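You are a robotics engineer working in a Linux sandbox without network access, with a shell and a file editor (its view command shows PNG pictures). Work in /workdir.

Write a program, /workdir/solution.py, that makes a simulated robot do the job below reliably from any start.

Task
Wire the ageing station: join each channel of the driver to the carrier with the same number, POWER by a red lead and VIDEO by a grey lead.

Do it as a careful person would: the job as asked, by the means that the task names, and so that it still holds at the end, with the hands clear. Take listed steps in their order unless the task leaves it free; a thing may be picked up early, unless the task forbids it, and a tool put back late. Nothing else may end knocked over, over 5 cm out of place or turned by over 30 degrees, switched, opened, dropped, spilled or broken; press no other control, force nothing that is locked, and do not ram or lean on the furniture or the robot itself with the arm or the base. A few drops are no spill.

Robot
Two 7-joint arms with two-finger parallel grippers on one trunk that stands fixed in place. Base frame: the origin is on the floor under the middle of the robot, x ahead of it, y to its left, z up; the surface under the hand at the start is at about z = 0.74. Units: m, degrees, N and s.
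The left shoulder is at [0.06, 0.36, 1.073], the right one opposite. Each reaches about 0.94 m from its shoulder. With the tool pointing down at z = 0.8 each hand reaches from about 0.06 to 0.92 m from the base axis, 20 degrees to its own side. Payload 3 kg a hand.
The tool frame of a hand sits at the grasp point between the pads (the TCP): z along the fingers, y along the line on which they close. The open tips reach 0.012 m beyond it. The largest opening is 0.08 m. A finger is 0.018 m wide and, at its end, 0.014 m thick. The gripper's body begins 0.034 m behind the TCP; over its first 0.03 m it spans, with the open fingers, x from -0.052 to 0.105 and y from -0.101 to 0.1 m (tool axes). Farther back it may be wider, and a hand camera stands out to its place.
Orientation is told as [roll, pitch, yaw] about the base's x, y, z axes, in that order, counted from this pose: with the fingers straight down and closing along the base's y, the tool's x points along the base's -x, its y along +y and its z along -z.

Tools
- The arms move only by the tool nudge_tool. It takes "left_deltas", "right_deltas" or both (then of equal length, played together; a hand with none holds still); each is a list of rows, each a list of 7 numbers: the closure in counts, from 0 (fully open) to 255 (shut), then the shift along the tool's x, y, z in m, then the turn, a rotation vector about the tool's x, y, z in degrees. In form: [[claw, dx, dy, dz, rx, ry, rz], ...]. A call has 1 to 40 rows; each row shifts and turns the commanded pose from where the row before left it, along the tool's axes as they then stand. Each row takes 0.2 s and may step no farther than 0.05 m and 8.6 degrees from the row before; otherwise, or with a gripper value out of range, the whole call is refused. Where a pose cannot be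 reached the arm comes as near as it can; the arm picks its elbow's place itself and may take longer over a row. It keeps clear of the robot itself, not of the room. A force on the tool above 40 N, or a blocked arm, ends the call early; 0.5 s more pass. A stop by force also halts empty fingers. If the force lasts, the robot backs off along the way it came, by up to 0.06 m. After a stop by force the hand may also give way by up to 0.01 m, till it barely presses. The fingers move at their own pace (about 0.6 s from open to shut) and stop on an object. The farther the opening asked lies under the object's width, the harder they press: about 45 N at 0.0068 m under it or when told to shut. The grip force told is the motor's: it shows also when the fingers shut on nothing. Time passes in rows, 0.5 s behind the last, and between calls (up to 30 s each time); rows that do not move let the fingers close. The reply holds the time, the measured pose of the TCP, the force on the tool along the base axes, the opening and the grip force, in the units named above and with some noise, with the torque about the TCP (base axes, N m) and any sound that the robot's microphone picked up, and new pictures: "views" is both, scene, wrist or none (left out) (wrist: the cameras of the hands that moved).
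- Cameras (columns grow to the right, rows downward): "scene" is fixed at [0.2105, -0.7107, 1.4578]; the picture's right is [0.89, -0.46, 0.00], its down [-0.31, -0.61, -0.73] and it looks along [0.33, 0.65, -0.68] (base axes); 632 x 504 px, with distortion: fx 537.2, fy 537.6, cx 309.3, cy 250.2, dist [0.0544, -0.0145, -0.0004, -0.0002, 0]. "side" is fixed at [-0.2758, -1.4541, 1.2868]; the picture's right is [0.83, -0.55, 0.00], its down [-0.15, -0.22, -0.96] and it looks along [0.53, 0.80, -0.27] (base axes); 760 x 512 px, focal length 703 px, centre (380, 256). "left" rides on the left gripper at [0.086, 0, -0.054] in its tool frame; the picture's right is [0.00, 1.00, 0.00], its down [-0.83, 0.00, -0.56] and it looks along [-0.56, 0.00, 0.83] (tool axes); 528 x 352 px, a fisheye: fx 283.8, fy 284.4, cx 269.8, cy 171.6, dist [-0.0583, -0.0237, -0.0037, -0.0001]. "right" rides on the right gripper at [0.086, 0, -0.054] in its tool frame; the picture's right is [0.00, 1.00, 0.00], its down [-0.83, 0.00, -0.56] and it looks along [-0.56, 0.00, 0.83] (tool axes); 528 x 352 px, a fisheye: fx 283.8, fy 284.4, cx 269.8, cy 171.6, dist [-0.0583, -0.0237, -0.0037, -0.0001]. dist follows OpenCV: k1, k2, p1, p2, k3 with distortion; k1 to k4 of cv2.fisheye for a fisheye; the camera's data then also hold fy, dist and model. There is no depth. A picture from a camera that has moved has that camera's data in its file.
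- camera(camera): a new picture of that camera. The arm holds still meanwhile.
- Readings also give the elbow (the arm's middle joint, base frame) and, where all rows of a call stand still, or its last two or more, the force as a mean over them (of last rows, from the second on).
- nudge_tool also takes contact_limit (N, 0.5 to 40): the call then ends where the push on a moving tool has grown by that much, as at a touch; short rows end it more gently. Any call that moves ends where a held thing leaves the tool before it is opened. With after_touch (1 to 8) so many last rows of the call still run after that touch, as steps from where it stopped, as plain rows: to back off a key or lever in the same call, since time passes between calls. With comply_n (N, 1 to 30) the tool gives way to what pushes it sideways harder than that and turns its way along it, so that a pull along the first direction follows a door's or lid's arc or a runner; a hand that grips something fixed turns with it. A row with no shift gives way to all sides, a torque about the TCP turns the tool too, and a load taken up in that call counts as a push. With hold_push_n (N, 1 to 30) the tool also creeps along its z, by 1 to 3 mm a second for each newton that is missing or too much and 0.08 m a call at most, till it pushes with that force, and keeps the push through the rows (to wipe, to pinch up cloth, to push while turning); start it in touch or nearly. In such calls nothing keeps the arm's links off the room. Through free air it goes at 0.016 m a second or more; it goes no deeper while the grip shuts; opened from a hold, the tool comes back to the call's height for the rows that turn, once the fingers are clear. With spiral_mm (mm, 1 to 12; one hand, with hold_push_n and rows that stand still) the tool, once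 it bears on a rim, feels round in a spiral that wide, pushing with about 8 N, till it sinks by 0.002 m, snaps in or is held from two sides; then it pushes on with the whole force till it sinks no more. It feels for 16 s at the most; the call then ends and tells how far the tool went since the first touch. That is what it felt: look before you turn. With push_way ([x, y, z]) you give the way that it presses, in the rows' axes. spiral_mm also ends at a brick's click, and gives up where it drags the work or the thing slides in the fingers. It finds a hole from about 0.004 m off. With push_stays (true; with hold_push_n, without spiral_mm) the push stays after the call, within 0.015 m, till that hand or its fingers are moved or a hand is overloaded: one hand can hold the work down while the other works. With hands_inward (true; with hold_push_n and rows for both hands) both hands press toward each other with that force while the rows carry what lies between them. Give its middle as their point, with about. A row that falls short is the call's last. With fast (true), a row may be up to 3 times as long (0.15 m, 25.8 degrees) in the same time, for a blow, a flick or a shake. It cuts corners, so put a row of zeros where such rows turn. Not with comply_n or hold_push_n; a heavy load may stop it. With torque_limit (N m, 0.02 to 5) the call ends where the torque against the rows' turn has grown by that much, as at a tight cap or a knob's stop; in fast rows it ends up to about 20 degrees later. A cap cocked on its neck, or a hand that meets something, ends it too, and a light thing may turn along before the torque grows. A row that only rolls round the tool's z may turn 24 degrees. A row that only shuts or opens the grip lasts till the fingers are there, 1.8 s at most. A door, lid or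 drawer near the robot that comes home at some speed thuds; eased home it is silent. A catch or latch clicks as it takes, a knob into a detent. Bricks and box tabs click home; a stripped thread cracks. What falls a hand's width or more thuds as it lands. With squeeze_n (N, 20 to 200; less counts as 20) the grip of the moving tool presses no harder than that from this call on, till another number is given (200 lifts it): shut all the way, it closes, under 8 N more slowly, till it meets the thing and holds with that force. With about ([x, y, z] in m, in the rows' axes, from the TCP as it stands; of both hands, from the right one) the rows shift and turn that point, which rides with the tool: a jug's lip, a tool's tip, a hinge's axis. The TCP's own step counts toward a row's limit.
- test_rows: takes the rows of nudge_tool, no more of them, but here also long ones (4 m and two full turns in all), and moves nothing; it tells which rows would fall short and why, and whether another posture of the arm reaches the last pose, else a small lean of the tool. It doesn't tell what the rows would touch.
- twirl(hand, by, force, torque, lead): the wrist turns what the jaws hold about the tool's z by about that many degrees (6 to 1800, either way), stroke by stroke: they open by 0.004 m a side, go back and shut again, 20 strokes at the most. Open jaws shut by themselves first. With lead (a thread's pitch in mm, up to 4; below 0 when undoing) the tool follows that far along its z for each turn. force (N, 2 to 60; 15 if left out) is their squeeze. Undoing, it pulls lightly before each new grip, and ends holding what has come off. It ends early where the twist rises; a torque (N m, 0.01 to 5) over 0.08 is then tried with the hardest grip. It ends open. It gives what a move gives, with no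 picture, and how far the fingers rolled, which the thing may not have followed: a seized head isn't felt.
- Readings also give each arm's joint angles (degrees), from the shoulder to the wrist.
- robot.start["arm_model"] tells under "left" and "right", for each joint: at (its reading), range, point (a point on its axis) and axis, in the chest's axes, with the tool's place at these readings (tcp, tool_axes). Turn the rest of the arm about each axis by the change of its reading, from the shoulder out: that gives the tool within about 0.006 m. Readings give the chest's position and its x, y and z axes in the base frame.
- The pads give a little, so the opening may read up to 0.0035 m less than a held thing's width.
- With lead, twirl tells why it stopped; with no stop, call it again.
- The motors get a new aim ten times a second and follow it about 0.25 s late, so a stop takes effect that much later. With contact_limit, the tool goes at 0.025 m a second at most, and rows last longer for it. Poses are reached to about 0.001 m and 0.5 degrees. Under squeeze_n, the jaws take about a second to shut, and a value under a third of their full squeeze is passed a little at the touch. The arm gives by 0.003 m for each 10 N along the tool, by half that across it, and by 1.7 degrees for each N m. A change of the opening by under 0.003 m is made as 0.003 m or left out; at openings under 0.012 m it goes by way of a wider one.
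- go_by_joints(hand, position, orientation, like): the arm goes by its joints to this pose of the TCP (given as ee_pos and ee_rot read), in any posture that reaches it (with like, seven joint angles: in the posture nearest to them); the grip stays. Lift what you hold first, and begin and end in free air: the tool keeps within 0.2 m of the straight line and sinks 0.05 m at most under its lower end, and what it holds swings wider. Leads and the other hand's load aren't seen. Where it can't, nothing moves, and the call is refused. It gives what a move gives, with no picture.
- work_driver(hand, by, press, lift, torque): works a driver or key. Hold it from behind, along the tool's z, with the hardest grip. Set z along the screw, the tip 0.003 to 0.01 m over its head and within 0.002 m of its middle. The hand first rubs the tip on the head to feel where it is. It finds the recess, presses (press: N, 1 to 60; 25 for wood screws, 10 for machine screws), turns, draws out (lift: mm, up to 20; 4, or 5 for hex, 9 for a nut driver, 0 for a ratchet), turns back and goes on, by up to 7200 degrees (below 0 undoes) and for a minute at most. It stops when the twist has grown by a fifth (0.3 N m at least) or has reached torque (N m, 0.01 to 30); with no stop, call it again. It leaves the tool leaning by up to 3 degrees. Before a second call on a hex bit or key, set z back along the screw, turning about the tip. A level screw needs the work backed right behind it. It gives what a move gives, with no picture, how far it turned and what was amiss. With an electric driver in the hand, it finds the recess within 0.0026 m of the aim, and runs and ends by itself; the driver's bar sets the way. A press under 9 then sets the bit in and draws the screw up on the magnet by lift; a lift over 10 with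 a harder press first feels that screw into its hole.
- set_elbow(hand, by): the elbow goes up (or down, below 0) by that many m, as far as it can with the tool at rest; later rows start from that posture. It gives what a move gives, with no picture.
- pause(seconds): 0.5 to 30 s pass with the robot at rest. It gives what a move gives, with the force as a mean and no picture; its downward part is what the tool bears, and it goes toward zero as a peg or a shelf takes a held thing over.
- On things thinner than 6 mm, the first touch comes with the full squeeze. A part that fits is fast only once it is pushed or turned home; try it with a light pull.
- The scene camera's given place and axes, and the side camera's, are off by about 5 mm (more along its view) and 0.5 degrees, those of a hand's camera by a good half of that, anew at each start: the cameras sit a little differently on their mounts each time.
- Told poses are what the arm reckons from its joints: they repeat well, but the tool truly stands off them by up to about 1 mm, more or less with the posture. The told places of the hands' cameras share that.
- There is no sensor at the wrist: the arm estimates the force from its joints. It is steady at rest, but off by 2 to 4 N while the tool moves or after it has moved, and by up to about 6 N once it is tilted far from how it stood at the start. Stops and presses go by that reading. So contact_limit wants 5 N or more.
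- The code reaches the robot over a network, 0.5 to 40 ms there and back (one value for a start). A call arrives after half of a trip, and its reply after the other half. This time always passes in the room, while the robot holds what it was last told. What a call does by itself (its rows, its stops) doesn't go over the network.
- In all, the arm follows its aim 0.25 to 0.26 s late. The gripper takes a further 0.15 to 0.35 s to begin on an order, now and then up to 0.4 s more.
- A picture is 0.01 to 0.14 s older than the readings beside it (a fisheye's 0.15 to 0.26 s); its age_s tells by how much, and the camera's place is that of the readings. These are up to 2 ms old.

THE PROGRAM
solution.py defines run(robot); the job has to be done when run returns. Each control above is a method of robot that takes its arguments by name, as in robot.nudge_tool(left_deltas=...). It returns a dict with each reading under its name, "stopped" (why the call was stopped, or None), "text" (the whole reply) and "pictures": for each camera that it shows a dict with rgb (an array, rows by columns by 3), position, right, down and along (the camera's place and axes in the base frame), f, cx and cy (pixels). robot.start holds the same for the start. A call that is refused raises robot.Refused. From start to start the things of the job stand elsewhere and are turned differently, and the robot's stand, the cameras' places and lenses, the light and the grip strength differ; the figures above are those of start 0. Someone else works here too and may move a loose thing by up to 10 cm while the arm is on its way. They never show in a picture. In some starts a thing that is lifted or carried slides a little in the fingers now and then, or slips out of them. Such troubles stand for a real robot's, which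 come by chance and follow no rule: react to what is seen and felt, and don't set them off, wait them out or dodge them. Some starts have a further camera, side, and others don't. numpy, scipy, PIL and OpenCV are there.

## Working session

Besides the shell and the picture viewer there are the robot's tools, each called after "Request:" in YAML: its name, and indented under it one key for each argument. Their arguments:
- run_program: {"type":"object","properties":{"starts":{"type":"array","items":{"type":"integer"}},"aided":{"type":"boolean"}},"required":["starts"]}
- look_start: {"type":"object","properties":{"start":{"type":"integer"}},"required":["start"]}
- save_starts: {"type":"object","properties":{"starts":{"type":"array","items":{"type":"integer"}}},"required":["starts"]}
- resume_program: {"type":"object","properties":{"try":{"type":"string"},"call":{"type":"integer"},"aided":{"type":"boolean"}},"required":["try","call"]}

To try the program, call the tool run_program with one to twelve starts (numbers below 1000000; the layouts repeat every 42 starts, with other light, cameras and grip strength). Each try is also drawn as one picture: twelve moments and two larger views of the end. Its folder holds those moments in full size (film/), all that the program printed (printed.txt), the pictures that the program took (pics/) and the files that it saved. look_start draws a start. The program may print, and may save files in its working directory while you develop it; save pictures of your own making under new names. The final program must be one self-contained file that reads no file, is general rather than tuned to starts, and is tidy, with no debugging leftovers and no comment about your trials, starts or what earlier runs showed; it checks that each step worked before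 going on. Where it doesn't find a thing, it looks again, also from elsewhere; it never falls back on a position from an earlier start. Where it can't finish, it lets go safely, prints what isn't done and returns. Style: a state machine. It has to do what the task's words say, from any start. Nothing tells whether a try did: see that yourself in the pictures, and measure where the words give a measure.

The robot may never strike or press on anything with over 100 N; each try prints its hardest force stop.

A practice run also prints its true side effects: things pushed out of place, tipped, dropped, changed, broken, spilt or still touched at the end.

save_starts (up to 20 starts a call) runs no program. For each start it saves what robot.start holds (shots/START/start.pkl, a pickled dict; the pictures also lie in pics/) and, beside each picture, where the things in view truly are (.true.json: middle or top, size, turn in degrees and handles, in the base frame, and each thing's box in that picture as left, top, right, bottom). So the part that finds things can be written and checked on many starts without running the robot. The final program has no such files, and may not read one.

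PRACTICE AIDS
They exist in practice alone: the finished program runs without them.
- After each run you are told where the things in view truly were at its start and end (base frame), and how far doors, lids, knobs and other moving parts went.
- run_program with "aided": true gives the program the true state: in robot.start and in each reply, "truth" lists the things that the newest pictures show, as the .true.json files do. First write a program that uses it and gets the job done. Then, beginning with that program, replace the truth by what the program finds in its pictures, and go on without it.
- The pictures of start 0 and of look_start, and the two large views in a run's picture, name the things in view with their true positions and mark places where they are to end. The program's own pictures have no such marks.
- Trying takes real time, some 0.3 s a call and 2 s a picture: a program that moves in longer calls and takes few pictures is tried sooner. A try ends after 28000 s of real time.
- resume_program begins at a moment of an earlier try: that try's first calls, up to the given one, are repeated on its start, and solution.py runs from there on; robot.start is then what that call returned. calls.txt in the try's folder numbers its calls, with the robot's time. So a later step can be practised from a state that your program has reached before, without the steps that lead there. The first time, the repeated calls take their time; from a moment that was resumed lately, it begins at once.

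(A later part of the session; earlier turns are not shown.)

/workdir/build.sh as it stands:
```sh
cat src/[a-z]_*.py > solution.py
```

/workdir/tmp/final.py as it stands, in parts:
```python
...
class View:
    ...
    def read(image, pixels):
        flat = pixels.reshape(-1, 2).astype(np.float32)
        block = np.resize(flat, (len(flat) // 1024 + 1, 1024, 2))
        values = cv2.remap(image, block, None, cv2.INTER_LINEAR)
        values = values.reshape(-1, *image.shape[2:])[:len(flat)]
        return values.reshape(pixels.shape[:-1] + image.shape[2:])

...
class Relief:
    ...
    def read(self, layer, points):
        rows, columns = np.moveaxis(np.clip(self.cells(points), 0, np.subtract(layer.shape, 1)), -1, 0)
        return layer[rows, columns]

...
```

```bash
cd /workdir; cat src/h_job.py; cat src/z_dev.py
```

```text
# ---------------------------------------------------------------- the job

# Views of the sockets: y, tilt of the line of sight, lead of the camera's axis, yaw and roll.
SOCKET_VIEWS = ((0.30, 54, 4, 0, 0), (0.25, 50, -11, 0, 0), (0.19, 52, 2, -25, 0), (0.19, 52, 2, 25, 0),
                (0.12, 50, 4, 0, 18), (0.12, 50, 4, 0, -18), (0.05, 54, 4, 0, 0), (-0.03, 54, 4, 0, 0))
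CARRY_HEIGHT, CLEAR_HEIGHT = 0.062, 0.18
FIRM_PUSH, HARDEST_PUSH = 18, 33
GOOD_GRASP = 6.0
ROUNDS_PER_PLUG, ROUNDS_IN_ALL = 36, 160


class Wiring:
    """The state machine. Each state is a method that does one step and returns the next state."""

    def __init__(self, robot):
        self.robot = robot
        self.hands = [Hand(robot, "left"), Hand(robot, "right")]
        self.hand = self.hands[0]
        pictures = robot.start["pictures"]
        self.views = [View(pictures[hand.name], hand) for hand in self.hands if hand.name in pictures]
        self.lookouts = [0.7, 0.8, 0.6]
        # What is known: loose plugs, filled sockets, and by how much the plugs in some stand out.
        self.loose, self.seated, self.proud = [], set(), {}
        self.partner_places = {}
        self.surveyed, self.overviewed = None, False
        # The step in hand; `held` is the plug's pose in the tool frame.
        self.plug = self.socket = self.relief = self.grasp = self.shift = self.held = None
        self.idle_force, self.in_hole, self.rolls = None, False, []
        # What has been attempted.
        self.rounds = self.all_rounds = self.misses = 0
        self.pulls, self.presses = [], collections.Counter()
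        self.giving_up = False

    def run(self):
        state = self.locate
        while state:
            try:
                state = state()
            except (self.robot.Refused, ValueError) as error:
                print(f"The step {state.__name__} failed: {error}")
                state = self.report if self.giving_up else self.give_up

    def use(self, hand):
        for other in self.hands:
            if other is not hand:
                other.park()
        self.hand = hand

    def each_hand(self):
        for hand in sorted(self.hands, key=lambda hand: hand is not self.hand):
            self.use(hand)
            yield hand

    # ------------------------------------------------------------ finding the boxes

    def locate(self):
        rig, score = locate_rig(self.views) if self.views else (None, 0)
        if score < 0.3:
            return self.search
        for hand in self.hands:
            hand.frame = hand.frame @ rig
        return self.calibrate

    def search(self):
        """Look for the boxes again, from other places."""
        if not self.lookouts:
            print("The driver and the carriers were not found.")
            return self.finish
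        x, self.views = self.lookouts.pop(0), []
        for hand in self.hands:
            hand.forget_rig()
        for hand in self.each_hand():
            self.views += [hand.look_at(np.array([x, hand.side * y, BOX_HEIGHT]), 0.36, 25, 5)
                           for y in (0.1, 0.3)]
        self.views = [view for view in self.views if view]
        return self.locate

    def calibrate(self):
        for hand in self.each_hand():
            views = [hand.look_at(np.array([0, hand.side * y, SOCKET_HEIGHT]), 0.14, *how)
                     for y, *how in SOCKET_VIEWS]
            if calibrate(hand, [view for view in views if view]) < 20:
                return self.search
        return self.overview

    # ------------------------------------------------------------ looking at the leads

    def look_down(self, y):
        return self.hand.look_at(np.array([-0.125, y, 0]), 0.29, 1, 13)

    def look_across(self, y):
        return self.hand.look_at(np.array([-0.1, y, 0]), 0.3, 42, 3)

    def overview(self):
        """Look at the whole bench, each hand at its own side, and check every socket."""
        views = []
        for hand in self.each_hand():
            views += [self.look_down(hand.side * y) for y in (0.06, 0.22, 0.38)]
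            views += [self.look_across(hand.side * y) for y in (0.32, 0.12)]
        self.views = [view for view in views if view]
        gaps = {socket: gap_at(self.views, socket) for socket in SOCKETS}
        self.seated = {socket for socket in SOCKETS if gaps[socket] is not None}
        self.proud = {socket: gaps[socket] for socket in self.seated if gaps[socket] > 0.0033}
        self.loose = track_plugs(self.views, -0.5, 0.5, self.loose, self.seated)
        self.surveyed, self.overviewed = None, True
        return self.choose

    def survey(self):
        """Look at the chosen plug and its surroundings from three sides."""
        y = self.plug.position[1]
        side = 1 if self.hand.aim[1, 3] > y else -1
        views = [self.look_down(y + 0.13 * side), self.look_across(y), self.look_down(y - 0.13 * side)]
        self.views = [view for view in views if view]
        self.loose = track_plugs(self.views, y - 0.2, y + 0.2, self.loose, self.seated)
        self.surveyed = y
        return self.choose

    def is_surveyed(self, plug):
        return self.surveyed is not None and abs(plug.position[1] - self.surveyed) < 0.06

    # ------------------------------------------------------------ choosing

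    def leads(self):
        """The pairs of plugs that share a cord; a seated plug comes first in its pair."""
        @functools.lru_cache(maxsize=None)
        def cost(first, second):
            if second.socket:
                return np.inf
            if first.socket:
                last_seen = self.partner_places.get(first.socket, first.position)
                apart = np.linalg.norm(second.position - last_seen)
            else:
                apart = max(np.linalg.norm(second.position - first.position) - 0.05, 0)
            return min(join_cost(first.cord, second.cord), 14) + min(apart / 0.02, 10)

        ends = [Plug.seated_in(socket) for socket in self.seated if socket.mate not in self.seated]
        for plug in ends:
            plug.cord = trace_cord(self.views, plug)
        return [pair for colour in COLOURS
                for pair in pair_up([plug for plug in ends + self.loose if plug.colour == colour], cost)[1]]

    def next_move(self):
        """The plug and the socket that come next, or None. A lead that is begun is finished first."""
        leads = self.leads()
        for first, second in leads:
            if first.socket:
                return second, first.socket.mate
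        wired = [link for link in LINKS if {link, link.mate} & self.seated]
        outlook = plan_order(leads, wired, self.hands)
        if not outlook:
            return None
        moves = {job: first_move(*job, self.hands)[1:] for job in outlook}
        lead, link = min(outlook, key=lambda job: outlook[job] - 3 * self.is_surveyed(moves[job][0]))
        plug, socket = moves[lead, link]
        self.partner_places[socket] = lead[lead[0] is plug].position
        return plug, socket

    def choose(self):
        self.rounds, self.all_rounds = self.rounds + 1, self.all_rounds + 1
        if self.giving_up or self.rounds > ROUNDS_PER_PLUG or self.all_rounds > ROUNDS_IN_ALL:
            return self.finish
        for self.socket in self.proud:
            if self.presses[self.socket] < 3:
                return self.press_home
        complete = len(self.seated) == len(SOCKETS)
        if not self.overviewed and (complete or len(self.loose) + len(self.seated) < len(SOCKETS)):
            return self.overview
        if complete:
            return self.finish
        move = self.next_move()
        if not move:
            return self.scan
        self.plug, self.socket = move
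        spare = {hand: handiness(hand, *move) for hand in self.hands}
        self.use(max(spare, key=lambda hand: spare[hand] + 0.03 * (hand is self.hand and spare[hand] > 0)))
        return self.approach if self.is_surveyed(self.plug) else self.survey

    def scan(self):
        """A plug is missing: survey the bench stretch by stretch, and look at it all in between."""
        stretch = self.rounds % 7
        if stretch == 6:
            return self.overview
        y = -0.375 + 0.15 * stretch + 0.02 * (self.rounds // 7 - 2)
        self.use(self.hands[int(y < 0)])
        self.plug = Plug(RED, pose((0, y, 0)))
        return self.survey

    # ------------------------------------------------------------ picking up

    def plan(self):
        """Plan a grasp of the plug. The more often it has been pulled about, the worse one will do,
        but not if such grasps have just failed."""
        others = [plug for plug in self.loose if not plug.is_among([self.plug])]
        self.relief = Relief(self.views, self.plug, others, self.seated)
        limit = (GOOD_GRASP + 3 * len(self.pulls)) * (1 - self.misses / 2)
        self.grasp = plan_plug_grasp(self.relief, self.hand, self.plug.settled(), self.socket, limit)
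        return self.grasp

    def hover(self):
        return self.hand.fly(shifted(self.grasp.entry, (0, 0, 0.05)), opening=self.grasp.opening)

    def approach(self):
        """Go above the plug, and see from there whether it still lies as it did."""
        self.surveyed = None
        if self.plan():
            self.hover()
            view = self.hand.look()
        else:
            view = self.hand.look_at(self.plug.position, 0.17, 30, 12) or self.hand.look()
        if shares([view], self.plug)[1] > 0.35:
            return self.choose
        self.views.append(view)
        self.loose.remove(self.plug)
        self.plug = fit_plug(self.views, self.plug, neighbours(self.plug, self.loose))
        self.plug.cord = trace_cord(self.views, self.plug)
        self.loose.append(self.plug)
        return self.pick if self.plan() else self.pull_free

    def come_in(self):
        """Go down to just above the thing to be gripped, by way of the grasp's entry."""
        hand, entry = self.hand, self.grasp.entry
        if not hand.travel(shifted(entry, (0, 0, 0.05)), opening=self.grasp.opening):
            return False
        hand.move(shifted(entry, (0, 0, 0.035)))
        hand.trim()
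        return hand.move(entry, at_height(self.grasp.tool, entry[2, 3]), step=0.005, contact_limit=10)

    def stay_above(self):
        """A cord that is pushed aside may take the plug along: look, and go after it."""
        grasp = self.grasp
        for _ in range(4):
            plug = follow_plug(self.hand.look(), self.plug)
            if not plug:
                return False
            along, across, _ = abs(apply(np.linalg.inv(self.plug.pose), plug.position))
            if along < 0.004 and across < 0.002 and separation(plug.pose, self.plug.pose)[1] < 6:
                return True
            self.plug.pose, grasp.tool = plug.pose, plug.pose @ np.linalg.inv(self.plug.pose) @ grasp.tool
            if self.relief.blocked(apply(grasp.tool, underside(grasp.opening, grasp.opening))):
                return False
            if not self.hand.move(at_height(grasp.tool, grasp.entry[2, 3]), step=0.004, contact_limit=10):
                return False
        return False

    def take(self, narrowest, widest):
        """Go down and close the fingers. Tells whether they hold something of such a width."""
        hand, tool = self.hand, self.grasp.tool
        hand.trim()
        hand.move(tool, step=0.003, contact_limit=8)
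        if hand.pose[2, 3] > tool[2, 3] + self.grasp.leeway:
            return False
        hand.move(rest=2, opening=0)
        return narrowest < hand.opening < widest

    def pick(self):
        width = 2 * BODY_HALF[self.plug.colour][1]
        self.misses += 1
        in_place = self.come_in() and (not self.grasp.brushes or self.stay_above())
        if in_place and self.take(width - 0.0022, width + 0.0003):
            self.held, self.rolls = as_held(self.hand.pose, self.plug.settled()), [0, 4, -4]
            return self.carry
        return self.let_go

    def pull_free(self):
        """Bring a plug that can't be gripped where it lies to a freer place."""
        anchor = self.socket.mate if self.socket.mate in self.seated else None
        tried = self.pulls[-4:]
        self.grasp, self.shift = plan_pull(self.relief, self.hand, self.plug, self.socket, anchor, tried)
        self.misses = 0
        self.pulls.append(self.grasp.tool[:3, 3] if self.grasp else self.plug.position)
        if self.grasp and self.hover() and self.come_in():
            return self.tow if self.grasp.pinches else self.slide
        return self.rise

    def tow(self):
        """Draw the plug along by its cord."""
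        if self.take(0.001, 0.008):
            raised = shifted(self.hand.aim, (0, 0, 0.004))
            goal = shifted(raised, self.shift)
            self.hand.move(raised, goal, shifted(goal, (0, 0, -0.002)), step=0.005, contact_limit=10)
        return self.let_go

    def slide(self):
        """Press lightly on the plug and slide it over the bench. It lags behind the fingers, so
        they take a new hold for each short stroke."""
        hand, start = self.hand, self.hand.aim
        strokes = round(np.linalg.norm(self.shift) / 0.015)
        stroke = self.shift / strokes
        for count in range(strokes):
            above = shifted(start, 0.6 * count * stroke)
            if not hand.move(at_height(hand.pose, start[2, 3]), above, step=0.004, contact_limit=12):
                break
            hand.move(rest=5, hold_push_n=5)
            hand.trim()
            hand.move(shifted(hand.aim, stroke), step=0.002, hold_push_n=5, contact_limit=15)
            hand.trim()
        return self.rise

    def let_go(self):
        if not self.hand.is_shut:
            return self.rise
        self.hand.move(rest=2, opening=max(self.hand.opening + 0.007, 0.014))
        return self.spread if self.hand.aim[2, 3] < 0.03 else self.rise

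    def spread(self):
        """A cord or a plug can stay wedged between the pads: just above the bench, open them as wide
        as there is room."""
        hand = self.hand
        hand.move(shifted(hand.aim, (0, 0, 0.012)), step=0.005, contact_limit=10)
        for opening in (0.05, 0.04, 0.03):
            if not self.relief.blocked(apply(hand.pose, underside(opening, 0.02))):
                hand.move(rest=2, opening=opening)
                break
        return self.rise

    def rise(self):
        """Go up until no cord can still hang on a finger. If one does, slip out from under it."""
        hand = self.hand
        for turn in (0, 50, -50, 0):
            start, idle = hand.aim, hand.force
            if hand.move(at_height(start, max(start[2, 3], CLEAR_HEIGHT)), step=0.01, contact_limit=11):
                break
            pull = (hand.force - idle) * (1, 1, 0)
            slack = at_height(hand.pose, max(hand.pose[2, 3] - 0.04, 0.08))
            slack = shifted(slack, 0.03 * pull / (np.linalg.norm(pull) + 1))
            hand.move(slack, step=0.01, contact_limit=11)
            hand.move(tool_pose(hand.aim[:3, 3], turn), opening=FULL_OPENING, contact_limit=11)
        return self.choose

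    # ------------------------------------------------------------ plugging in

    def tool_for(self, x, z=None):
        """The tool's pose that holds the plug square to its socket, this far from home."""
        place = self.hand.socket_position(self.socket) + (SEATED_X + x, 0, 0)
        return (pose(place) if z is None else at_height(pose(place), z)) @ np.linalg.inv(self.held)

    def holds_plug(self):
        return self.hand.opening > 2 * BODY_HALF[self.plug.colour][1] - 0.003

    @property
    def depth(self):
        """How far the held plug still is from home, below 0."""
        return (self.hand.pose @ self.held)[0, 3] - self.hand.socket_position(self.socket)[0] - SEATED_X

    @property
    def rim(self):
        """The depth at which the plug's tip reaches the front of the box."""
        return -2 * TIP_HALF[self.socket.colour][0]

    @property
    def thrust(self):
        return (self.idle_force - self.hand.force)[0]

    def step_in(self):
        return self.hand.move(shifted(self.hand.aim, (0.002, 0, 0)))

    def carry(self):
        hand = self.hand
        way = [shifted(hand.aim, (0, 0, 0.003))]
        if is_covered(self.relief, self.plug):
            way.append(shifted(way[0], (0, 0, 0.005) - 0.025 * self.plug.pose[:3, 0] * (1, 1, 0)))
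        ahead = self.tool_for(-0.04, CARRY_HEIGHT)
        lifted = at_height(way[-1], ahead[2, 3])
        drawn_back = shifted(lifted, (min(ahead[0, 3] - lifted[0, 3], 0), 0, 0))
        way += [lifted, drawn_back, ahead, self.tool_for(-0.03)]
        arrived = hand.move(*way, step=0.01, turn=4, contact_limit=min(10 + 1.5 * self.rounds, 22))
        if not self.holds_plug():
            return self.let_go
        return self.line_up if arrived else self.put_down

    def line_up(self):
        for gap in (0.01, 0.006, 0.0035):
            self.hand.trim()
            self.hand.move(self.tool_for(self.rim - gap), step=0.004, contact_limit=12)
        self.idle_force, self.in_hole = self.hand.force, False
        return self.push if self.holds_plug() else self.let_go

    def push(self):
        """Push in small steps until the plug snaps home. A tip that has missed the hole doesn't
        advance as the force grows."""
        touch = np.inf
        for _ in range(25):
            self.step_in()
            if self.hand.snapped:
                return self.bed_in
            if self.thrust > 4:
                touch = min(touch, self.depth)
            stuck = self.thrust > 11 and self.depth < min(touch + 0.00065, self.rim + 0.004)
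            if stuck and not self.in_hole:
                return self.feel
            if self.thrust > HARDEST_PUSH or self.depth > 0.008 or not self.holds_plug():
                break
        return self.withdraw

    def feel(self):
        """The tip bears on the front of the box: feel round for the hole."""
        hand = self.hand
        hand.relax()
        on_rim = self.depth
        hand.move(rest=2, hold_push_n=12, spiral_mm=6, push_way=self.held[:3, 0].tolist())
        hand.trim()
        self.in_hole = self.depth > on_rim + 0.0017
        if hand.snapped:
            return self.bed_in
        return self.push if self.in_hole else self.withdraw

    def bed_in(self):
        """The plug has snapped in: push on until it bears firmly."""
        for _ in range(5):
            self.step_in()
            if self.thrust > FIRM_PUSH:
                break
        self.seated.add(self.socket)
        self.loose.remove(self.plug)
        self.rounds, self.misses, self.pulls, self.overviewed = 0, 0, [], False
        return self.release

    def release(self):
        """Open the fingers no wider than the plugs on both sides allow."""
        hand = self.hand
        hand.relax()
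        beside = [np.sign(other.y - self.socket.y) for other in self.seated
                  if 0 < abs(other.y - self.socket.y) < 0.035]
        hand.move(rest=2, opening=hand.opening + (0.009, 0.006, 0.0042)[len(beside)])
        hand.move(shifted(hand.aim, (0, -0.001 * sum(beside), 0)))
        return self.rise

    def withdraw(self):
        """Draw back a plug that hasn't snapped in. It may sit askew in the fingers, so try it with
        another roll. If it stays behind, the next overview will tell."""
        self.overviewed = False
        self.hand.relax()
        self.hand.move(shifted(self.hand.aim, (-0.03 - self.depth, 0, 0)), step=0.004)
        if not self.holds_plug():
            return self.let_go
        if not self.rolls:
            return self.put_down
        self.held = self.held @ pose(roll=self.rolls.pop(0) - angles(FINGERS_DOWN @ self.held)[2])
        return self.line_up

    def put_down(self):
        """Lay the plug back where it was."""
        hand = self.hand
        tool = shifted(self.grasp.tool, (0, 0, 0.001))
        height = max(hand.aim[2, 3], tool[2, 3] + CARRY_HEIGHT * (hand.aim[2, 3] > 0.035))
        hand.move(at_height(hand.aim, height), at_height(tool, height), step=0.01, turn=4, contact_limit=14)
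        hand.move(at_height(hand.aim, tool[2, 3]), step=0.005, contact_limit=8)
        return self.let_go

    def press_home(self):
        """Put the fingers astride the cord behind a plug that stands out, and push on its shoulders."""
        self.use(self.hands[int(self.socket.y < 0)])
        hand, gap = self.hand, self.proud.pop(self.socket)
        self.presses[self.socket] += 1
        self.overviewed = False
        for pitch in (0, -7, -14, -21):
            astride = tool_pose((-0.023, 0, -0.004), pitch=pitch) @ pose((0, 0, -FINGER_REACH))
            self.held = np.linalg.inv(astride)
            if hand.spare_reach(self.tool_for(0)) > 0:
                break
        behind = self.tool_for(-gap - 0.006)
        width = 2 * BODY_HALF[self.socket.colour][1]
        hand.fly(shifted(behind, (0, 0, 0.03)), opening=0.016)
        hand.trim()
        if hand.move(behind, step=0.004, contact_limit=8):
            hand.move(rest=2, opening=width - 0.0045)
            self.idle_force, firm = hand.force, FIRM_PUSH + 8 * self.presses[self.socket]
            for _ in range(20):
                if not self.step_in() or self.thrust > firm or self.depth > 0.004:
                    break
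            hand.move(behind, step=0.004)
            hand.move(rest=2, opening=0.016)
        return self.rise

    # ------------------------------------------------------------ ending

    def give_up(self):
        self.giving_up = True
        return self.put_down if self.hand.is_shut and self.grasp else self.rise

    def finish(self):
        for hand in self.hands:
            hand.park()
        return self.report

    def report(self):
        for socket in SOCKETS:
            if socket not in self.seated:
                print(f"Not done: there is no plug in {socket}.")
            elif socket in self.proud:
                print(f"Not done: the plug in {socket} is not quite home.")
        print(f"{len(self.seated) - len(self.proud)} of {len(SOCKETS)} plugs are home.")


def run(robot):
    Wiring(robot).run()


import json, time, pickle
def _plain(o):
    if isinstance(o, dict): return {k: _plain(v) for k, v in o.items() if k != 'rgb'}
    if isinstance(o, (list, tuple)): return [_plain(v) for v in o]
    if isinstance(o, np.ndarray): return o.tolist()
    if isinstance(o, np.generic): return o.item()
    return o
NOTES = []
def note(*a): NOTES.append(' '.join(map(str, a)))
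def pl(p): return '%s(%d,%d,%.1f y%d p%d r%d m%.2f)' % (p.colour[0], *(p.position * 1000), *angles(p.pose), p.match)
def ps(m): return '(%.1f,%.1f,%.1f y%.1f p%.1f r%.1f)' % (*(m[:3, 3] * 1000), *angles(m))
def sk(s): return ('D' if s.on_driver else 'C') + str(s.channel + 1) + s.colour[0]
class Recorder:
    def __init__(self, robot):
        self._r = robot; self.start = robot.start; self.Refused = robot.Refused
        if 'arm_model' not in self.start: print('NO ARM MODEL', list(self.start))
        self.log = [('start', {}, _plain(robot.start))]; self.time = 0
    def __getattr__(self, name):
        def call(**k):
            o = getattr(self._r, name)(**k)
            self.log.append((name, _plain(k), {a: b for a, b in _plain(o).items() if a != 'text'} | {'text': o['text'] if 'spiral_mm' in k else ' '.join(l for l in o['text'].split('\n') if 'heard' in l)}))
            self.time = o.get('time', self.time)
            if o.get('stopped'): note('     STOP', len(self.log) - 1, o['stopped'])
            if 'heard' in o['text'] and 'snap' not in o['text']: note('     HEARD', len(self.log) - 1, self.log[-1][2]['text'])
            return o
        return call
HOOK = CAL = None
def LOOK(w): pass
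_follow = follow_plug
def follow_plug(view, plug):
    found = _follow(view, plug); note('     FOLLOW', len(REC[0].log) - 1, pl(plug), '->', found and pl(found)); return found
REC = []

def run(robot):
    np.set_printoptions(precision=4, suppress=True, linewidth=200)
    rec = Recorder(robot); REC.append(rec)
    w = Wiring(rec); state = w.locate; counts = {}
    if CAL:
        for h in w.hands: h.frame, h.mount, h.carrier_offsets = map(np.array, CAL[h.name])
        state = w.overview; json.dump(CAL, open('cal.json', 'w'))
    try:
        while state:
            n0, t0, name = len(rec.log), time.process_time(), state.__name__
            if HOOK:
                state = HOOK(w, name, n0) or state; name = state.__name__
            counts[name] = counts.get(name, 0) + 1
            state = state()
            if name == 'pick' and state == w.carry or name == 'line_up': LOOK(w)
            h = w.hand; info = ''
            if name in ('overview', 'survey'): info = '%d+%d ' % (len(w.loose), len(w.seated)) + ' '.join(pl(p) for p in sorted(w.loose, key=lambda p: -p.position[1]) if name == 'overview' or abs(p.position[1] - w.surveyed) < 0.2) + ' proud ' * bool(w.proud) + ' '.join('%s %.1f' % (sk(k), v * 1000) for k, v in w.proud.items())
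            if name == 'choose' and state in (w.survey, w.approach): info = '%s %s -> %s' % (h.name, pl(w.plug), sk(w.socket))
            if name in ('approach', 'pull_free'): info = pl(w.plug) + (' grasp %s o%.0f c%.1f s%.0f' % (ps(w.grasp.tool @ FINGERS_DOWN), w.grasp.opening * 1000, w.grasp.cost, (w.grasp.entry - w.grasp.tool)[1, 3] * 1000) if w.grasp else ' no grasp')
            if name == 'pull_free' and w.grasp: info += ' shift %s' % (w.shift[:2] * 1000).round()
            if name in ('pick', 'tow'): info += ' w%.1f' % (h.opening * 1000)
            if name == 'pick': info += ' held %s' % ps(FINGERS_DOWN @ w.held) if state == w.carry else ' FAILED at %s' % ps(h.pose @ FINGERS_DOWN)
            if name in ('push', 'feel', 'line_up', 'bed_in', 'press_home'):
                R = [r for r in rec.log[n0:] if r[0] == 'nudge_tool']; R = [r for r in R if h.name + '_deltas' in r[1]]; x1 = R[-1][2][h.name + '_ee_pos'][0]
                info = ' '.join('%.1f:%.0f' % ((w.depth - w.rim + r[2][h.name + '_ee_pos'][0] - x1) * 1000, -r[2][h.name + '_wrist_force'][0]) for r in R) + ' off %s' % ((h.pose - w.tool_for(0))[1:3, 3] * 1000).round(1) + ' SNAP' * h.snapped
            note('%d-%d t%.0f cpu%.0f %s: %s' % (n0, len(rec.log) - 1, rec.time, time.process_time() - t0, name, info))
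    finally:
        print('seated', len(w.seated), {k: v for k, v in counts.items() if k not in ('locate', 'calibrate', 'choose', 'release', 'finish', 'survey', 'approach', 'rise', 'line_up', 'push', 'bed_in', 'report')})
        if not hasattr(type(robot), 'replay'):
            json.dump(rec.log, open('log.json', 'w'))
            open('notes.txt', 'w').write('\n'.join(NOTES) + '\n')
```

```bash
cd /workdir; python3 - <<'E'
import re
for f in ['a_model','b_view','c_hand','d_rig','e_survey','f_cord','g_grasp','h_job']:
    p=f'src/{f}.py'; s=open(p).read()
    s=s.strip('\n')+'\n'
    if f!='a_model': s='\n\n'+s
    open(p,'w').write(s)
E
cat src/[a-y]_*.py > tmp/final.py; grep -n -B3 -A2 '^# -----' tmp/final.py | head -120; sh build.sh; python3 -c "import ast;ast.parse(open('solution.py').read())"; free -m; df -h /workdir | tail -1; du -sh runs
```

```text
14-from scipy import ndimage, optimize
15-from scipy.spatial.transform import Rotation
16-
17:# ---------------------------------------------------------------- the things of the job
18-
19-COLOURS = RED, GREY = "red", "grey"
--
61-            for y in CARRIER_Y
62-            for setback, top in ((0, BOX_HEIGHT), (SCREEN_SETBACK, SCREEN_HEIGHT))])
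63-
64:# ---------------------------------------------------------------- the robot
65-
66-FULL_OPENING = 0.08
--
86-                    ((-0.052, -0.03, -0.07), (-0.028, 0.03, -0.043))]
87-
88-
89:# ---------------------------------------------------------------- geometry
90-
91-def pose(position=(0, 0, 0), yaw=0.0, pitch=0.0, roll=0.0):
--
141-    return np.clip((value - zero) / (one - zero), 0, 1)
142-
143-
144:# ---------------------------------------------------------------- pictures
145-
146-@functools.lru_cache(maxsize=4)
--
247-        return cv2.GaussianBlur(self.layers, (0, 0), 1.0)
248-
249-
250:# ---------------------------------------------------------------- the hands
251-
252-class Hand:
--
376-        return None
377-
378-
379:# ---------------------------------------------------------------- finding the boxes
380-
381-def top_pattern(x, y):
--
478-    return int((np.linalg.norm(misses, axis=1) < 1.5).sum())
479-
480-
481:# ---------------------------------------------------------------- finding plugs and cords
482-
483-SEEMS_HIGHER = {RED: 0.0008, GREY: 0.0017}
--
790-    return best
791-
792-
793:# ---------------------------------------------------------------- planning a grasp
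794-
795-class Relief:
--
1008-    return relief.overhead(apply(plug.pose, front.reshape(-1, 3))) > 4
1009-
1010-
1011:# ---------------------------------------------------------------- planning to move a plug
1012-
1013-def nearness(place, points, far, near):
--
1080-    return min(plans, key=lambda plan: plan[0].cost + plan[2], default=(None, None))[:2]
1081-
1082-
1083:# ---------------------------------------------------------------- planning the order
1084-
1085-def loop_of(link):
--
1166-    return outlook(frozenset(leads), frozenset(wired))
1167-
1168-
1169:# ---------------------------------------------------------------- the job
1170-
1171-# Views of the sockets: y, tilt of the line of sight, lead of the camera's axis, yaw and roll.
               total        used        free      shared  buff/cache   available
Mem:            3984         375        3551          13         301        3609
Swap:              0           0           0
/dev/vda        252G  4.0G   78G   5% /
2.3G	runs
```

Request:
run_program:
  starts: [146,147,148,149,152,154,156,157,158,161,163]

```text
start 146: the program ran to its end; ended at 1075 s after 690 calls; force stops 0; side effects: none; picture: runs/029_start146/film.png
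truly, at the start (base frame, m): red lead middle [0.558, 0.183, 0.743]; red plug middle [0.664, 0.178, 0.746], turned -105.0 degrees; red plug middle [0.652, 0.133, 0.746], turned -105.0 degrees; red lead middle [0.504, -0.017, 0.743]; red plug middle [0.611, -0.011, 0.746], turned -100.0 degrees; red plug middle [0.602, -0.056, 0.746], turned -100.0 degrees; red lead middle [0.525, -0.203, 0.743]; red plug middle [0.63, -0.189, 0.746], turned -95.0 degrees; red plug middle [0.627, -0.235, 0.746], turned -95.0 degrees; red lead middle [0.574, -0.35, 0.748]; red plug middle [0.672, -0.383, 0.746], turned -119.0 degrees; red plug middle [0.65, -0.424, 0.746], turned -119.0 degrees; grey lead middle [0.5, 0.047, 0.743]; grey plug middle [0.604, 0.073, 0.746], turned -88.0 degrees; grey plug middle [0.606, 0.027, 0.746], turned -88.0 degrees; grey lead middle [0.586, -0.098, 0.743]
truly, at the end (base frame, m): red lead middle [0.643, 0.044, 0.764]; red plug middle [0.729, 0.154, 0.776], turned -90.0 degrees; red plug middle [0.729, -0.065, 0.776], turned -90.0 degrees; red lead middle [0.635, -0.041, 0.759]; red plug middle [0.729, 0.044, 0.776], turned -90.0 degrees; red plug middle [0.728, -0.126, 0.776], turned -87.0 degrees; red lead middle [0.634, -0.261, 0.758]; red plug middle [0.728, -0.184, 0.776], turned -93.0 degrees; red plug middle [0.729, -0.34, 0.776], turned -90.0 degrees; red lead middle [0.643, -0.357, 0.761]; red plug middle [0.728, -0.246, 0.776], turned -87.0 degrees; red plug middle [0.729, -0.45, 0.776], turned -90.0 degrees; grey lead middle [0.641, 0.007, 0.762]; grey plug middle [0.73, 0.11, 0.776], turned -90.0 degrees; grey plug middle [0.73, -0.095, 0.776], turned -89.0 degrees; grey lead middle [0.638, -0.287, 0.765]
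16 of 16 plugs are home.
seated 16 {'overview': 2, 'pick': 16, 'carry': 16}

start 147: the program ran to its end; ended at 1073 s after 716 calls; force stops 0; side effects: none; picture: runs/029_start147/film.png
truly, at the start (base frame, m): red lead middle [0.421, 0.362, 0.743]; red plug middle [0.524, 0.334, 0.746], turned -118.0 degrees; red plug middle [0.502, 0.293, 0.746], turned -118.0 degrees; red lead middle [0.477, 0.14, 0.743]; red plug middle [0.579, 0.166, 0.746], turned -88.0 degrees; red plug middle [0.581, 0.12, 0.746], turned -88.0 degrees; red lead middle [0.463, -0.07, 0.743]; red plug middle [0.567, -0.046, 0.746], turned -90.0 degrees; red plug middle [0.567, -0.092, 0.746], turned -90.0 degrees; red lead middle [0.52, -0.283, 0.744]; red plug middle [0.616, -0.238, 0.746], turned -76.0 degrees; red plug middle [0.626, -0.282, 0.746], turned -80.0 degrees; grey lead middle [0.475, 0.229, 0.743]; grey plug middle [0.579, 0.257, 0.746], turned -88.0 degrees; grey plug middle [0.581, 0.211, 0.746], turned -88.0 degrees; grey lead middle [0.479, 0.057, 0.743]
truly, at the end (base frame, m): red lead middle [0.593, 0.194, 0.764]; red plug middle [0.679, 0.304, 0.776], turned -90.0 degrees; red plug middle [0.678, 0.085, 0.775], turned -91.0 degrees; red lead middle [0.585, 0.109, 0.76]; red plug middle [0.679, 0.194, 0.776], turned -90.0 degrees; red plug middle [0.678, 0.024, 0.776], turned -89.0 degrees; red lead middle [0.583, -0.112, 0.76]; red plug middle [0.679, -0.035, 0.776], turned -90.0 degrees; red plug middle [0.679, -0.19, 0.776], turned -90.0 degrees; red lead middle [0.59, -0.197, 0.762]; red plug middle [0.678, -0.095, 0.776], turned -91.0 degrees; red plug middle [0.679, -0.3, 0.776], turned -91.0 degrees; grey lead middle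 [0.59, 0.157, 0.762]; grey plug middle [0.68, 0.26, 0.776], turned -90.0 degrees; grey plug middle [0.68, 0.055, 0.776], turned -90.0 degrees; grey lead middle [0.583, 0.072, 0.759]
16 of 16 plugs are home.
seated 16 {'overview': 2, 'pick': 16, 'carry': 16, 'feel': 3, 'withdraw': 2}

start 148: the program ran to its end; ended at 1083 s after 688 calls; force stops 1, the hardest at 40 N; side effects: none; picture: runs/029_start148/film.png
truly, at the start (base frame, m): red lead middle [0.509, 0.225, 0.743]; red plug middle [0.613, 0.246, 0.746], turned -91.0 degrees; red plug middle [0.612, 0.2, 0.746], turned -91.0 degrees; red lead middle [0.533, 0.047, 0.743]; red plug middle [0.638, 0.067, 0.746], turned -92.0 degrees; red plug middle [0.636, 0.021, 0.746], turned -92.0 degrees; red lead middle [0.585, -0.138, 0.743]; red plug middle [0.69, -0.146, 0.746], turned -107.0 degrees; red plug middle [0.677, -0.19, 0.746], turned -107.0 degrees; red lead middle [0.493, -0.311, 0.743]; red plug middle [0.591, -0.344, 0.746], turned -121.0 degrees; red plug middle [0.573, -0.384, 0.746], turned -121.0 degrees; grey lead middle [0.588, 0.16, 0.743]; grey plug middle [0.695, 0.179, 0.746], turned -93.0 degrees; grey plug middle [0.693, 0.133, 0.746], turned -93.0 degrees; grey lead middle [0.557, -0.032, 0.743]
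truly, at the end (base frame, m): red lead middle [0.634, 0.01, 0.762]; red plug middle [0.729, 0.094, 0.776], turned -90.0 degrees; red plug middle [0.729, -0.075, 0.776], turned -91.0 degrees; red lead middle [0.646, 0.089, 0.76]; red plug middle [0.729, 0.204, 0.776], turned -90.0 degrees; red plug middle [0.728, -0.015, 0.776], turned -90.0 degrees; red lead middle [0.633, -0.214, 0.76]; red plug middle [0.728, -0.136, 0.776], turned -87.0 degrees; red plug middle [0.729, -0.29, 0.776], turned -90.0 degrees; red lead middle [0.64, -0.297, 0.763]; red plug middle [0.729, -0.195, 0.776], turned -90.0 degrees; red plug middle [0.729, -0.4, 0.776], turned -90.0 degrees; grey lead middle [0.642, 0.065, 0.758]; grey plug middle [0.73, 0.16, 0.776], turned -89.0 degrees; grey plug middle [0.73, -0.045, 0.776], turned -92.0 degrees; grey lead middle [0.633, -0.027, 0.759]
16 of 16 plugs are home.
seated 16 {'overview': 2, 'pick': 16, 'carry': 16, 'feel': 1}

start 149: the program ran to its end; ended at 1114 s after 712 calls; force stops 0; side effects: none; picture: runs/029_start149/film.png
truly, at the start (base frame, m): red lead middle [0.547, 0.279, 0.743]; red plug middle [0.651, 0.301, 0.746], turned -90.0 degrees; red plug middle [0.651, 0.255, 0.746], turned -90.0 degrees; red lead middle [0.523, 0.006, 0.743]; red plug middle [0.623, 0.042, 0.746], turned -83.0 degrees; red plug middle [0.629, -0.004, 0.746], turned -83.0 degrees; red lead middle [0.486, -0.172, 0.743]; red plug middle [0.584, -0.132, 0.746], turned -80.0 degrees; red plug middle [0.592, -0.177, 0.746], turned -80.0 degrees; red lead middle [0.505, -0.327, 0.744]; red plug middle [0.611, -0.339, 0.746], turned -104.0 degrees; red plug middle [0.595, -0.382, 0.746], turned -109.0 degrees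; grey lead middle [0.514, 0.104, 0.743]; grey plug middle [0.62, 0.123, 0.746], turned -92.0 degrees; grey plug middle [0.618, 0.077, 0.746], turned -92.0 degrees; grey lead middle [0.533, -0.067, 0.743]
truly, at the end (base frame, m): red lead middle [0.593, 0.094, 0.765]; red plug middle [0.679, 0.204, 0.776], turned -89.0 degrees; red plug middle [0.679, -0.015, 0.776], turned -90.0 degrees; red lead middle [0.588, 0.019, 0.76]; red plug middle [0.679, 0.094, 0.776], turned -90.0 degrees; red plug middle [0.679, -0.075, 0.776], turned -91.0 degrees; red lead middle [0.583, -0.212, 0.759]; red plug middle [0.679, -0.135, 0.776], turned -89.0 degrees; red plug middle [0.679, -0.29, 0.776], turned -91.0 degrees; red lead middle [0.59, -0.297, 0.762]; red plug middle [0.678, -0.195, 0.776], turned -90.0 degrees; red plug middle [0.679, -0.4, 0.776], turned -90.0 degrees; grey lead middle [0.591, 0.05, 0.763]; grey plug middle [0.68, 0.16, 0.776], turned -89.0 degrees; grey plug middle [0.68, -0.045, 0.776], turned -89.0 degrees; grey lead middle [0.585, -0.243, 0.76]
16 of 16 plugs are home.
seated 16 {'overview': 2, 'pick': 16, 'carry': 16, 'pull_free': 1, 'tow': 1, 'let_go': 1, 'spread': 1, 'feel': 1}

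start 152: the program ran to its end; ended at 1055 s after 683 calls; force stops 0; side effects: none; picture: runs/029_start152/film.png
truly, at the start (base frame, m): red lead middle [0.523, 0.235, 0.745]; red plug middle [0.61, 0.297, 0.746], turned -66.0 degrees; red plug middle [0.626, 0.255, 0.746], turned -68.0 degrees; red lead middle [0.55, 0.034, 0.743]; red plug middle [0.639, 0.091, 0.746], turned -71.0 degrees; red plug middle [0.655, 0.048, 0.746], turned -71.0 degrees; red lead middle [0.551, -0.171, 0.744]; red plug middle [0.637, -0.108, 0.746], turned -66.0 degrees; red plug middle [0.655, -0.15, 0.746], turned -67.0 degrees; red lead middle [0.528, -0.319, 0.743]; red plug middle [0.633, -0.306, 0.746], turned -96.0 degrees; red plug middle [0.629, -0.352, 0.746], turned -96.0 degrees; grey lead middle [0.518, 0.214, 0.745]; grey plug middle [0.623, 0.204, 0.746], turned -112.0 degrees; grey plug middle [0.614, 0.158, 0.746], turned -107.0 degrees; grey lead middle [0.538, -0.017, 0.744]
truly, at the end (base frame, m): red lead middle [0.643, 0.144, 0.765]; red plug middle [0.729, 0.254, 0.776], turned -90.0 degrees; red plug middle [0.729, 0.035, 0.776], turned -91.0 degrees; red lead middle [0.635, 0.059, 0.759]; red plug middle [0.729, 0.144, 0.776], turned -90.0 degrees; red plug middle [0.729, -0.026, 0.776], turned -89.0 degrees; red lead middle [0.633, -0.163, 0.76]; red plug middle [0.729, -0.086, 0.776], turned -88.0 degrees; red plug middle [0.729, -0.24, 0.776], turned -90.0 degrees; red lead middle [0.641, -0.247, 0.762]; red plug middle [0.728, -0.145, 0.776], turned -91.0 degrees; red plug middle [0.729, -0.35, 0.776], turned -90.0 degrees; grey lead middle [0.641, 0.107, 0.763]; grey plug middle [0.73, 0.21, 0.776], turned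 -90.0 degrees; grey plug middle [0.73, 0.004, 0.776], turned -89.0 degrees; grey lead middle [0.633, 0.021, 0.76]
16 of 16 plugs are home.
seated 16 {'overview': 2, 'pick': 16, 'carry': 16}

start 154: the program ran to its end; ended at 1956 s after 1102 calls; force stops 2, the hardest at 40 N; side effects: none; picture: runs/029_start154/film.png
truly, at the start (base frame, m): red lead middle [0.515, 0.32, 0.744]; red plug middle [0.606, 0.371, 0.746], turned -75.0 degrees; red plug middle [0.622, 0.328, 0.746], turned -73.0 degrees; red lead middle [0.516, 0.131, 0.743]; red plug middle [0.621, 0.148, 0.746], turned -94.0 degrees; red plug middle [0.618, 0.102, 0.746], turned -94.0 degrees; red lead middle [0.486, -0.018, 0.746]; red plug middle [0.591, -0.047, 0.746], turned -111.0 degrees; red plug middle [0.565, -0.083, 0.746], turned -117.0 degrees; red lead middle [0.488, -0.271, 0.745]; red plug middle [0.585, -0.229, 0.746], turned -77.0 degrees; red plug middle [0.593, -0.274, 0.746], turned -83.0 degrees; grey lead middle [0.538, 0.289, 0.743]; grey plug middle [0.643, 0.26, 0.746], turned -119.0 degrees; grey plug middle [0.62, 0.219, 0.746], turned -115.0 degrees; grey lead middle [0.501, 0.006, 0.743]
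truly, at the end (base frame, m): red lead middle [0.594, 0.136, 0.763]; red plug middle [0.678, 0.195, 0.776], turned -92.0 degrees; red plug middle [0.679, 0.026, 0.776], turned -92.0 degrees; red lead middle [0.598, 0.184, 0.762]; red plug middle [0.679, 0.304, 0.776], turned -90.0 degrees; red plug middle [0.679, 0.085, 0.776], turned -90.0 degrees; red lead middle [0.585, -0.105, 0.759]; red plug middle [0.678, -0.034, 0.776], turned -92.0 degrees; red plug middle [0.679, -0.19, 0.776], turned -90.0 degrees; red lead middle [0.596, -0.187, 0.769]; red plug middle [0.678, -0.096, 0.776], turned -87.0 degrees; red plug middle [0.678, -0.299, 0.776], turned -93.0 degrees; grey lead middle [0.59, 0.159, 0.762]; grey plug middle [0.68, 0.26, 0.776], turned -89.0 degrees; grey plug middle [0.68, 0.055, 0.776], turned -91.0 degrees; grey lead middle [0.583, 0.07, 0.759]
Not done: there is no plug in carrier 3 VIDEO.
15 of 16 plugs are home.
seated 15 {'overview': 1, 'pick': 28, 'carry': 15, 'pull_free': 10, 'slide': 2, 'tow': 6, 'let_go': 19, 'spread': 3}

start 156: the program ran to its end; ended at 1047 s after 704 calls; force stops 0; side effects: none; picture: runs/029_start156/film.png
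truly, at the start (base frame, m): red lead middle [0.507, 0.304, 0.743]; red plug middle [0.606, 0.343, 0.746], turned -81.0 degrees; red plug middle [0.613, 0.298, 0.746], turned -81.0 degrees; red lead middle [0.467, 0.125, 0.744]; red plug middle [0.57, 0.141, 0.746], turned -92.0 degrees; red plug middle [0.569, 0.095, 0.746], turned -94.0 degrees; red lead middle [0.484, -0.061, 0.743]; red plug middle [0.589, -0.051, 0.746], turned -98.0 degrees; red plug middle [0.583, -0.097, 0.746], turned -98.0 degrees; red lead middle [0.5, -0.263, 0.743]; red plug middle [0.598, -0.223, 0.746], turned -80.0 degrees; red plug middle [0.605, -0.268, 0.746], turned -80.0 degrees; grey lead middle [0.443, 0.186, 0.744]; grey plug middle [0.533, 0.247, 0.746], turned -68.0 degrees; grey plug middle [0.548, 0.203, 0.746], turned -69.0 degrees; grey lead middle [0.535, 0.059, 0.743]
truly, at the end (base frame, m): red lead middle [0.593, 0.194, 0.764]; red plug middle [0.679, 0.304, 0.776], turned -90.0 degrees; red plug middle [0.679, 0.085, 0.776], turned -90.0 degrees; red lead middle [0.585, 0.109, 0.759]; red plug middle [0.679, 0.194, 0.776], turned -90.0 degrees; red plug middle [0.678, 0.024, 0.776], turned -89.0 degrees; red lead middle [0.582, -0.113, 0.762]; red plug middle [0.679, -0.035, 0.776], turned -89.0 degrees; red plug middle [0.679, -0.19, 0.776], turned -91.0 degrees; red lead middle [0.591, -0.192, 0.762]; red plug middle [0.678, -0.094, 0.776], turned -92.0 degrees; red plug middle [0.679, -0.3, 0.776], turned -91.0 degrees; grey lead middle [0.593, 0.158, 0.761]; grey plug middle [0.681, 0.26, 0.776], turned -90.0 degrees; grey plug middle [0.68, 0.054, 0.776], turned -89.0 degrees; grey lead middle [0.583, 0.071, 0.759]
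16 of 16 plugs are home.
seated 16 {'overview': 2, 'pick': 16, 'carry': 16, 'feel': 2, 'withdraw': 1}

start 157: the program ran to its end; ended at 1040 s after 687 calls; force stops 0; side effects: none; picture: runs/029_start157/film.png
truly, at the start (base frame, m): red lead middle [0.573, 0.189, 0.743]; red plug middle [0.675, 0.218, 0.746], turned -87.0 degrees; red plug middle [0.678, 0.172, 0.746], turned -87.0 degrees; red lead middle [0.558, 0.001, 0.743]; red plug middle [0.664, 0.014, 0.746], turned -96.0 degrees; red plug middle [0.659, -0.032, 0.746], turned -96.0 degrees; red lead middle [0.516, -0.227, 0.744]; red plug middle [0.612, -0.18, 0.746], turned -79.0 degrees; red plug middle [0.623, -0.227, 0.746], turned -76.0 degrees; red lead middle [0.592, -0.365, 0.743]; red plug middle [0.696, -0.387, 0.746], turned -115.0 degrees; red plug middle [0.677, -0.429, 0.746], turned -115.0 degrees; grey lead middle [0.555, 0.072, 0.743]; grey plug middle [0.657, 0.109, 0.746], turned -82.0 degrees; grey plug middle [0.663, 0.063, 0.746], turned -82.0 degrees; grey lead middle [0.594, -0.09, 0.743]
truly, at the end (base frame, m): red lead middle [0.643, 0.044, 0.764]; red plug middle [0.729, 0.154, 0.776], turned -90.0 degrees; red plug middle [0.729, -0.065, 0.776], turned -90.0 degrees; red lead middle [0.635, -0.042, 0.759]; red plug middle [0.729, 0.044, 0.776], turned -90.0 degrees; red plug middle [0.728, -0.126, 0.776], turned -88.0 degrees; red lead middle [0.633, -0.261, 0.76]; red plug middle [0.728, -0.184, 0.776], turned -92.0 degrees; red plug middle [0.729, -0.34, 0.776], turned -90.0 degrees; red lead middle [0.643, -0.356, 0.76]; red plug middle [0.728, -0.246, 0.776], turned -87.0 degrees; red plug middle [0.729, -0.45, 0.776], turned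 -90.0 degrees; grey lead middle [0.641, 0.006, 0.762]; grey plug middle [0.731, 0.11, 0.776], turned -90.0 degrees; grey plug middle [0.73, -0.095, 0.776], turned -89.0 degrees; grey lead middle [0.633, -0.077, 0.76]
16 of 16 plugs are home.
seated 16 {'overview': 2, 'pick': 16, 'carry': 16}

start 158: the program ran to its end; ended at 1067 s after 691 calls; force stops 0; side effects: none; picture: runs/029_start158/film.png
truly, at the start (base frame, m): red lead middle [0.563, 0.298, 0.743]; red plug middle [0.669, 0.296, 0.746], turned -104.0 degrees; red plug middle [0.658, 0.251, 0.746], turned -104.0 degrees; red lead middle [0.57, 0.061, 0.743]; red plug middle [0.671, 0.092, 0.746], turned -83.0 degrees; red plug middle [0.675, 0.046, 0.746], turned -88.0 degrees; red lead middle [0.594, -0.107, 0.747]; red plug middle [0.698, -0.088, 0.746], turned -95.0 degrees; red plug middle [0.695, -0.134, 0.746], turned -95.0 degrees; red lead middle [0.545, -0.336, 0.743]; red plug middle [0.643, -0.3, 0.746], turned -79.0 degrees; red plug middle [0.652, -0.342, 0.746], turned -85.0 degrees; grey lead middle [0.566, 0.127, 0.743]; grey plug middle [0.663, 0.174, 0.746], turned -75.0 degrees; grey plug middle [0.673, 0.129, 0.746], turned -78.0 degrees; grey lead middle [0.51, -0.073, 0.743]
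truly, at the end (base frame, m): red lead middle [0.642, 0.144, 0.765]; red plug middle [0.729, 0.254, 0.776], turned -90.0 degrees; red plug middle [0.728, 0.035, 0.775], turned -91.0 degrees; red lead middle [0.638, 0.07, 0.759]; red plug middle [0.729, 0.144, 0.776], turned -90.0 degrees; red plug middle [0.728, -0.024, 0.776], turned -93.0 degrees; red lead middle [0.632, -0.162, 0.763]; red plug middle [0.728, -0.086, 0.776], turned -87.0 degrees; red plug middle [0.729, -0.24, 0.776], turned -90.0 degrees; red lead middle [0.64, -0.247, 0.762]; red plug middle [0.729, -0.145, 0.776], turned -90.0 degrees; red plug middle [0.729, -0.35, 0.776], turned -90.0 degrees; grey lead middle [0.641, 0.101, 0.762]; grey plug middle [0.73, 0.209, 0.776], turned -89.0 degrees; grey plug middle [0.73, 0.004, 0.776], turned -89.0 degrees; grey lead middle [0.632, 0.022, 0.762]
16 of 16 plugs are home.
seated 16 {'overview': 2, 'pick': 16, 'carry': 16, 'feel': 1, 'withdraw': 1}

start 161: the program ran to its end; ended at 1111 s after 702 calls; force stops 0; side effects: none; picture: runs/029_start161/film.png
truly, at the start (base frame, m): red lead middle [0.524, 0.339, 0.743]; red plug middle [0.626, 0.312, 0.746], turned -118.0 degrees; red plug middle [0.605, 0.271, 0.746], turned -118.0 degrees; red lead middle [0.494, 0.033, 0.743]; red plug middle [0.591, 0.077, 0.746], turned -78.0 degrees; red plug middle [0.6, 0.032, 0.746], turned -78.0 degrees; red lead middle [0.542, -0.11, 0.743]; red plug middle [0.648, -0.104, 0.746], turned -100.0 degrees; red plug middle [0.64, -0.149, 0.746], turned -100.0 degrees; red lead middle [0.577, -0.326, 0.743]; red plug middle [0.674, -0.3, 0.746], turned -77.0 degrees; red plug middle [0.684, -0.345, 0.746], turned -77.0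 degrees; grey lead middle [0.484, 0.205, 0.743]; grey plug middle [0.586, 0.17, 0.746], turned -121.0 degrees; grey plug middle [0.562, 0.13, 0.746], turned -121.0 degrees; grey lead middle [0.586, 0.009, 0.743]
truly, at the end (base frame, m): red lead middle [0.643, 0.144, 0.763]; red plug middle [0.729, 0.254, 0.776], turned -90.0 degrees; red plug middle [0.729, 0.035, 0.776], turned -90.0 degrees; red lead middle [0.636, 0.062, 0.759]; red plug middle [0.729, 0.144, 0.776], turned -90.0 degrees; red plug middle [0.728, -0.026, 0.776], turned -88.0 degrees; red lead middle [0.635, -0.155, 0.76]; red plug middle [0.728, -0.086, 0.776], turned -87.0 degrees; red plug middle [0.729, -0.24, 0.776], turned -91.0 degrees; red lead middle [0.643, -0.25, 0.761]; red plug middle [0.728, -0.146, 0.776], turned -87.0 degrees; red plug middle [0.729, -0.35, 0.776], turned -90.0 degrees; grey lead middle [0.641, 0.107, 0.761]; grey plug middle [0.73, 0.21, 0.776], turned -90.0 degrees; grey plug middle [0.73, 0.005, 0.776], turned -90.0 degrees; grey lead middle [0.64, 0.006, 0.759]
16 of 16 plugs are home.
seated 16 {'overview': 2, 'pick': 16, 'carry': 16, 'pull_free': 1, 'tow': 1, 'let_go': 1, 'spread': 1}

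start 163: the program ran to its end; ended at 1164 s after 769 calls; force stops 3, the hardest at 40 N; side effects: none; picture: runs/029_start163/film.png
truly, at the start (base frame, m): red lead middle [0.602, 0.325, 0.743]; red plug middle [0.67, 0.406, 0.746], turned -53.0 degrees; red plug middle [0.698, 0.37, 0.746], turned -53.0 degrees; red lead middle [0.549, 0.199, 0.744]; red plug middle [0.647, 0.187, 0.746], turned -115.0 degrees; red plug middle [0.646, 0.145, 0.746], turned -107.0 degrees; red lead middle [0.549, -0.021, 0.743]; red plug middle [0.652, 0.004, 0.746], turned -89.0 degrees; red plug middle [0.653, -0.042, 0.746], turned -89.0 degrees; red lead middle [0.458, -0.184, 0.742]; red plug middle [0.563, -0.165, 0.746], turned -92.0 degrees; red plug middle [0.561, -0.211, 0.746], turned -92.0 degrees; grey lead middle [0.574, 0.248, 0.745]; grey plug middle [0.68, 0.278, 0.746], turned -83.0 degrees; grey plug middle [0.679, 0.232, 0.746], turned -86.0 degrees; grey lead middle [0.522, 0.089, 0.743]
truly, at the end (base frame, m): red lead middle [0.643, 0.243, 0.768]; red plug middle [0.729, 0.354, 0.776], turned -90.0 degrees; red plug middle [0.729, 0.135, 0.776], turned -90.0 degrees; red lead middle [0.66, -0.02, 0.769]; red plug middle [0.728, 0.016, 0.776], turned -93.0 degrees; red plug middle [0.729, -0.14, 0.776], turned -91.0 degrees; red lead middle [0.635, 0.156, 0.759]; red plug middle [0.729, 0.244, 0.776], turned -89.0 degrees; red plug middle [0.728, 0.075, 0.775], turned -89.0 degrees; red lead middle [0.64, -0.148, 0.761]; red plug middle [0.728, -0.046, 0.776], turned -87.0 degrees; red plug middle [0.729, -0.25, 0.776], turned -91.0 degrees; grey lead middle [0.67, 0.171, 0.773]; grey plug middle [0.73, 0.31, 0.776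], turned -89.0 degrees; grey plug middle [0.73, 0.104, 0.776], turned -89.0 degrees; grey lead middle [0.633, 0.126, 0.758]
16 of 16 plugs are home.
seated 16 {'overview': 2, 'pick': 16, 'carry': 16, 'withdraw': 3, 'pull_free': 1, 'slide': 1}
```

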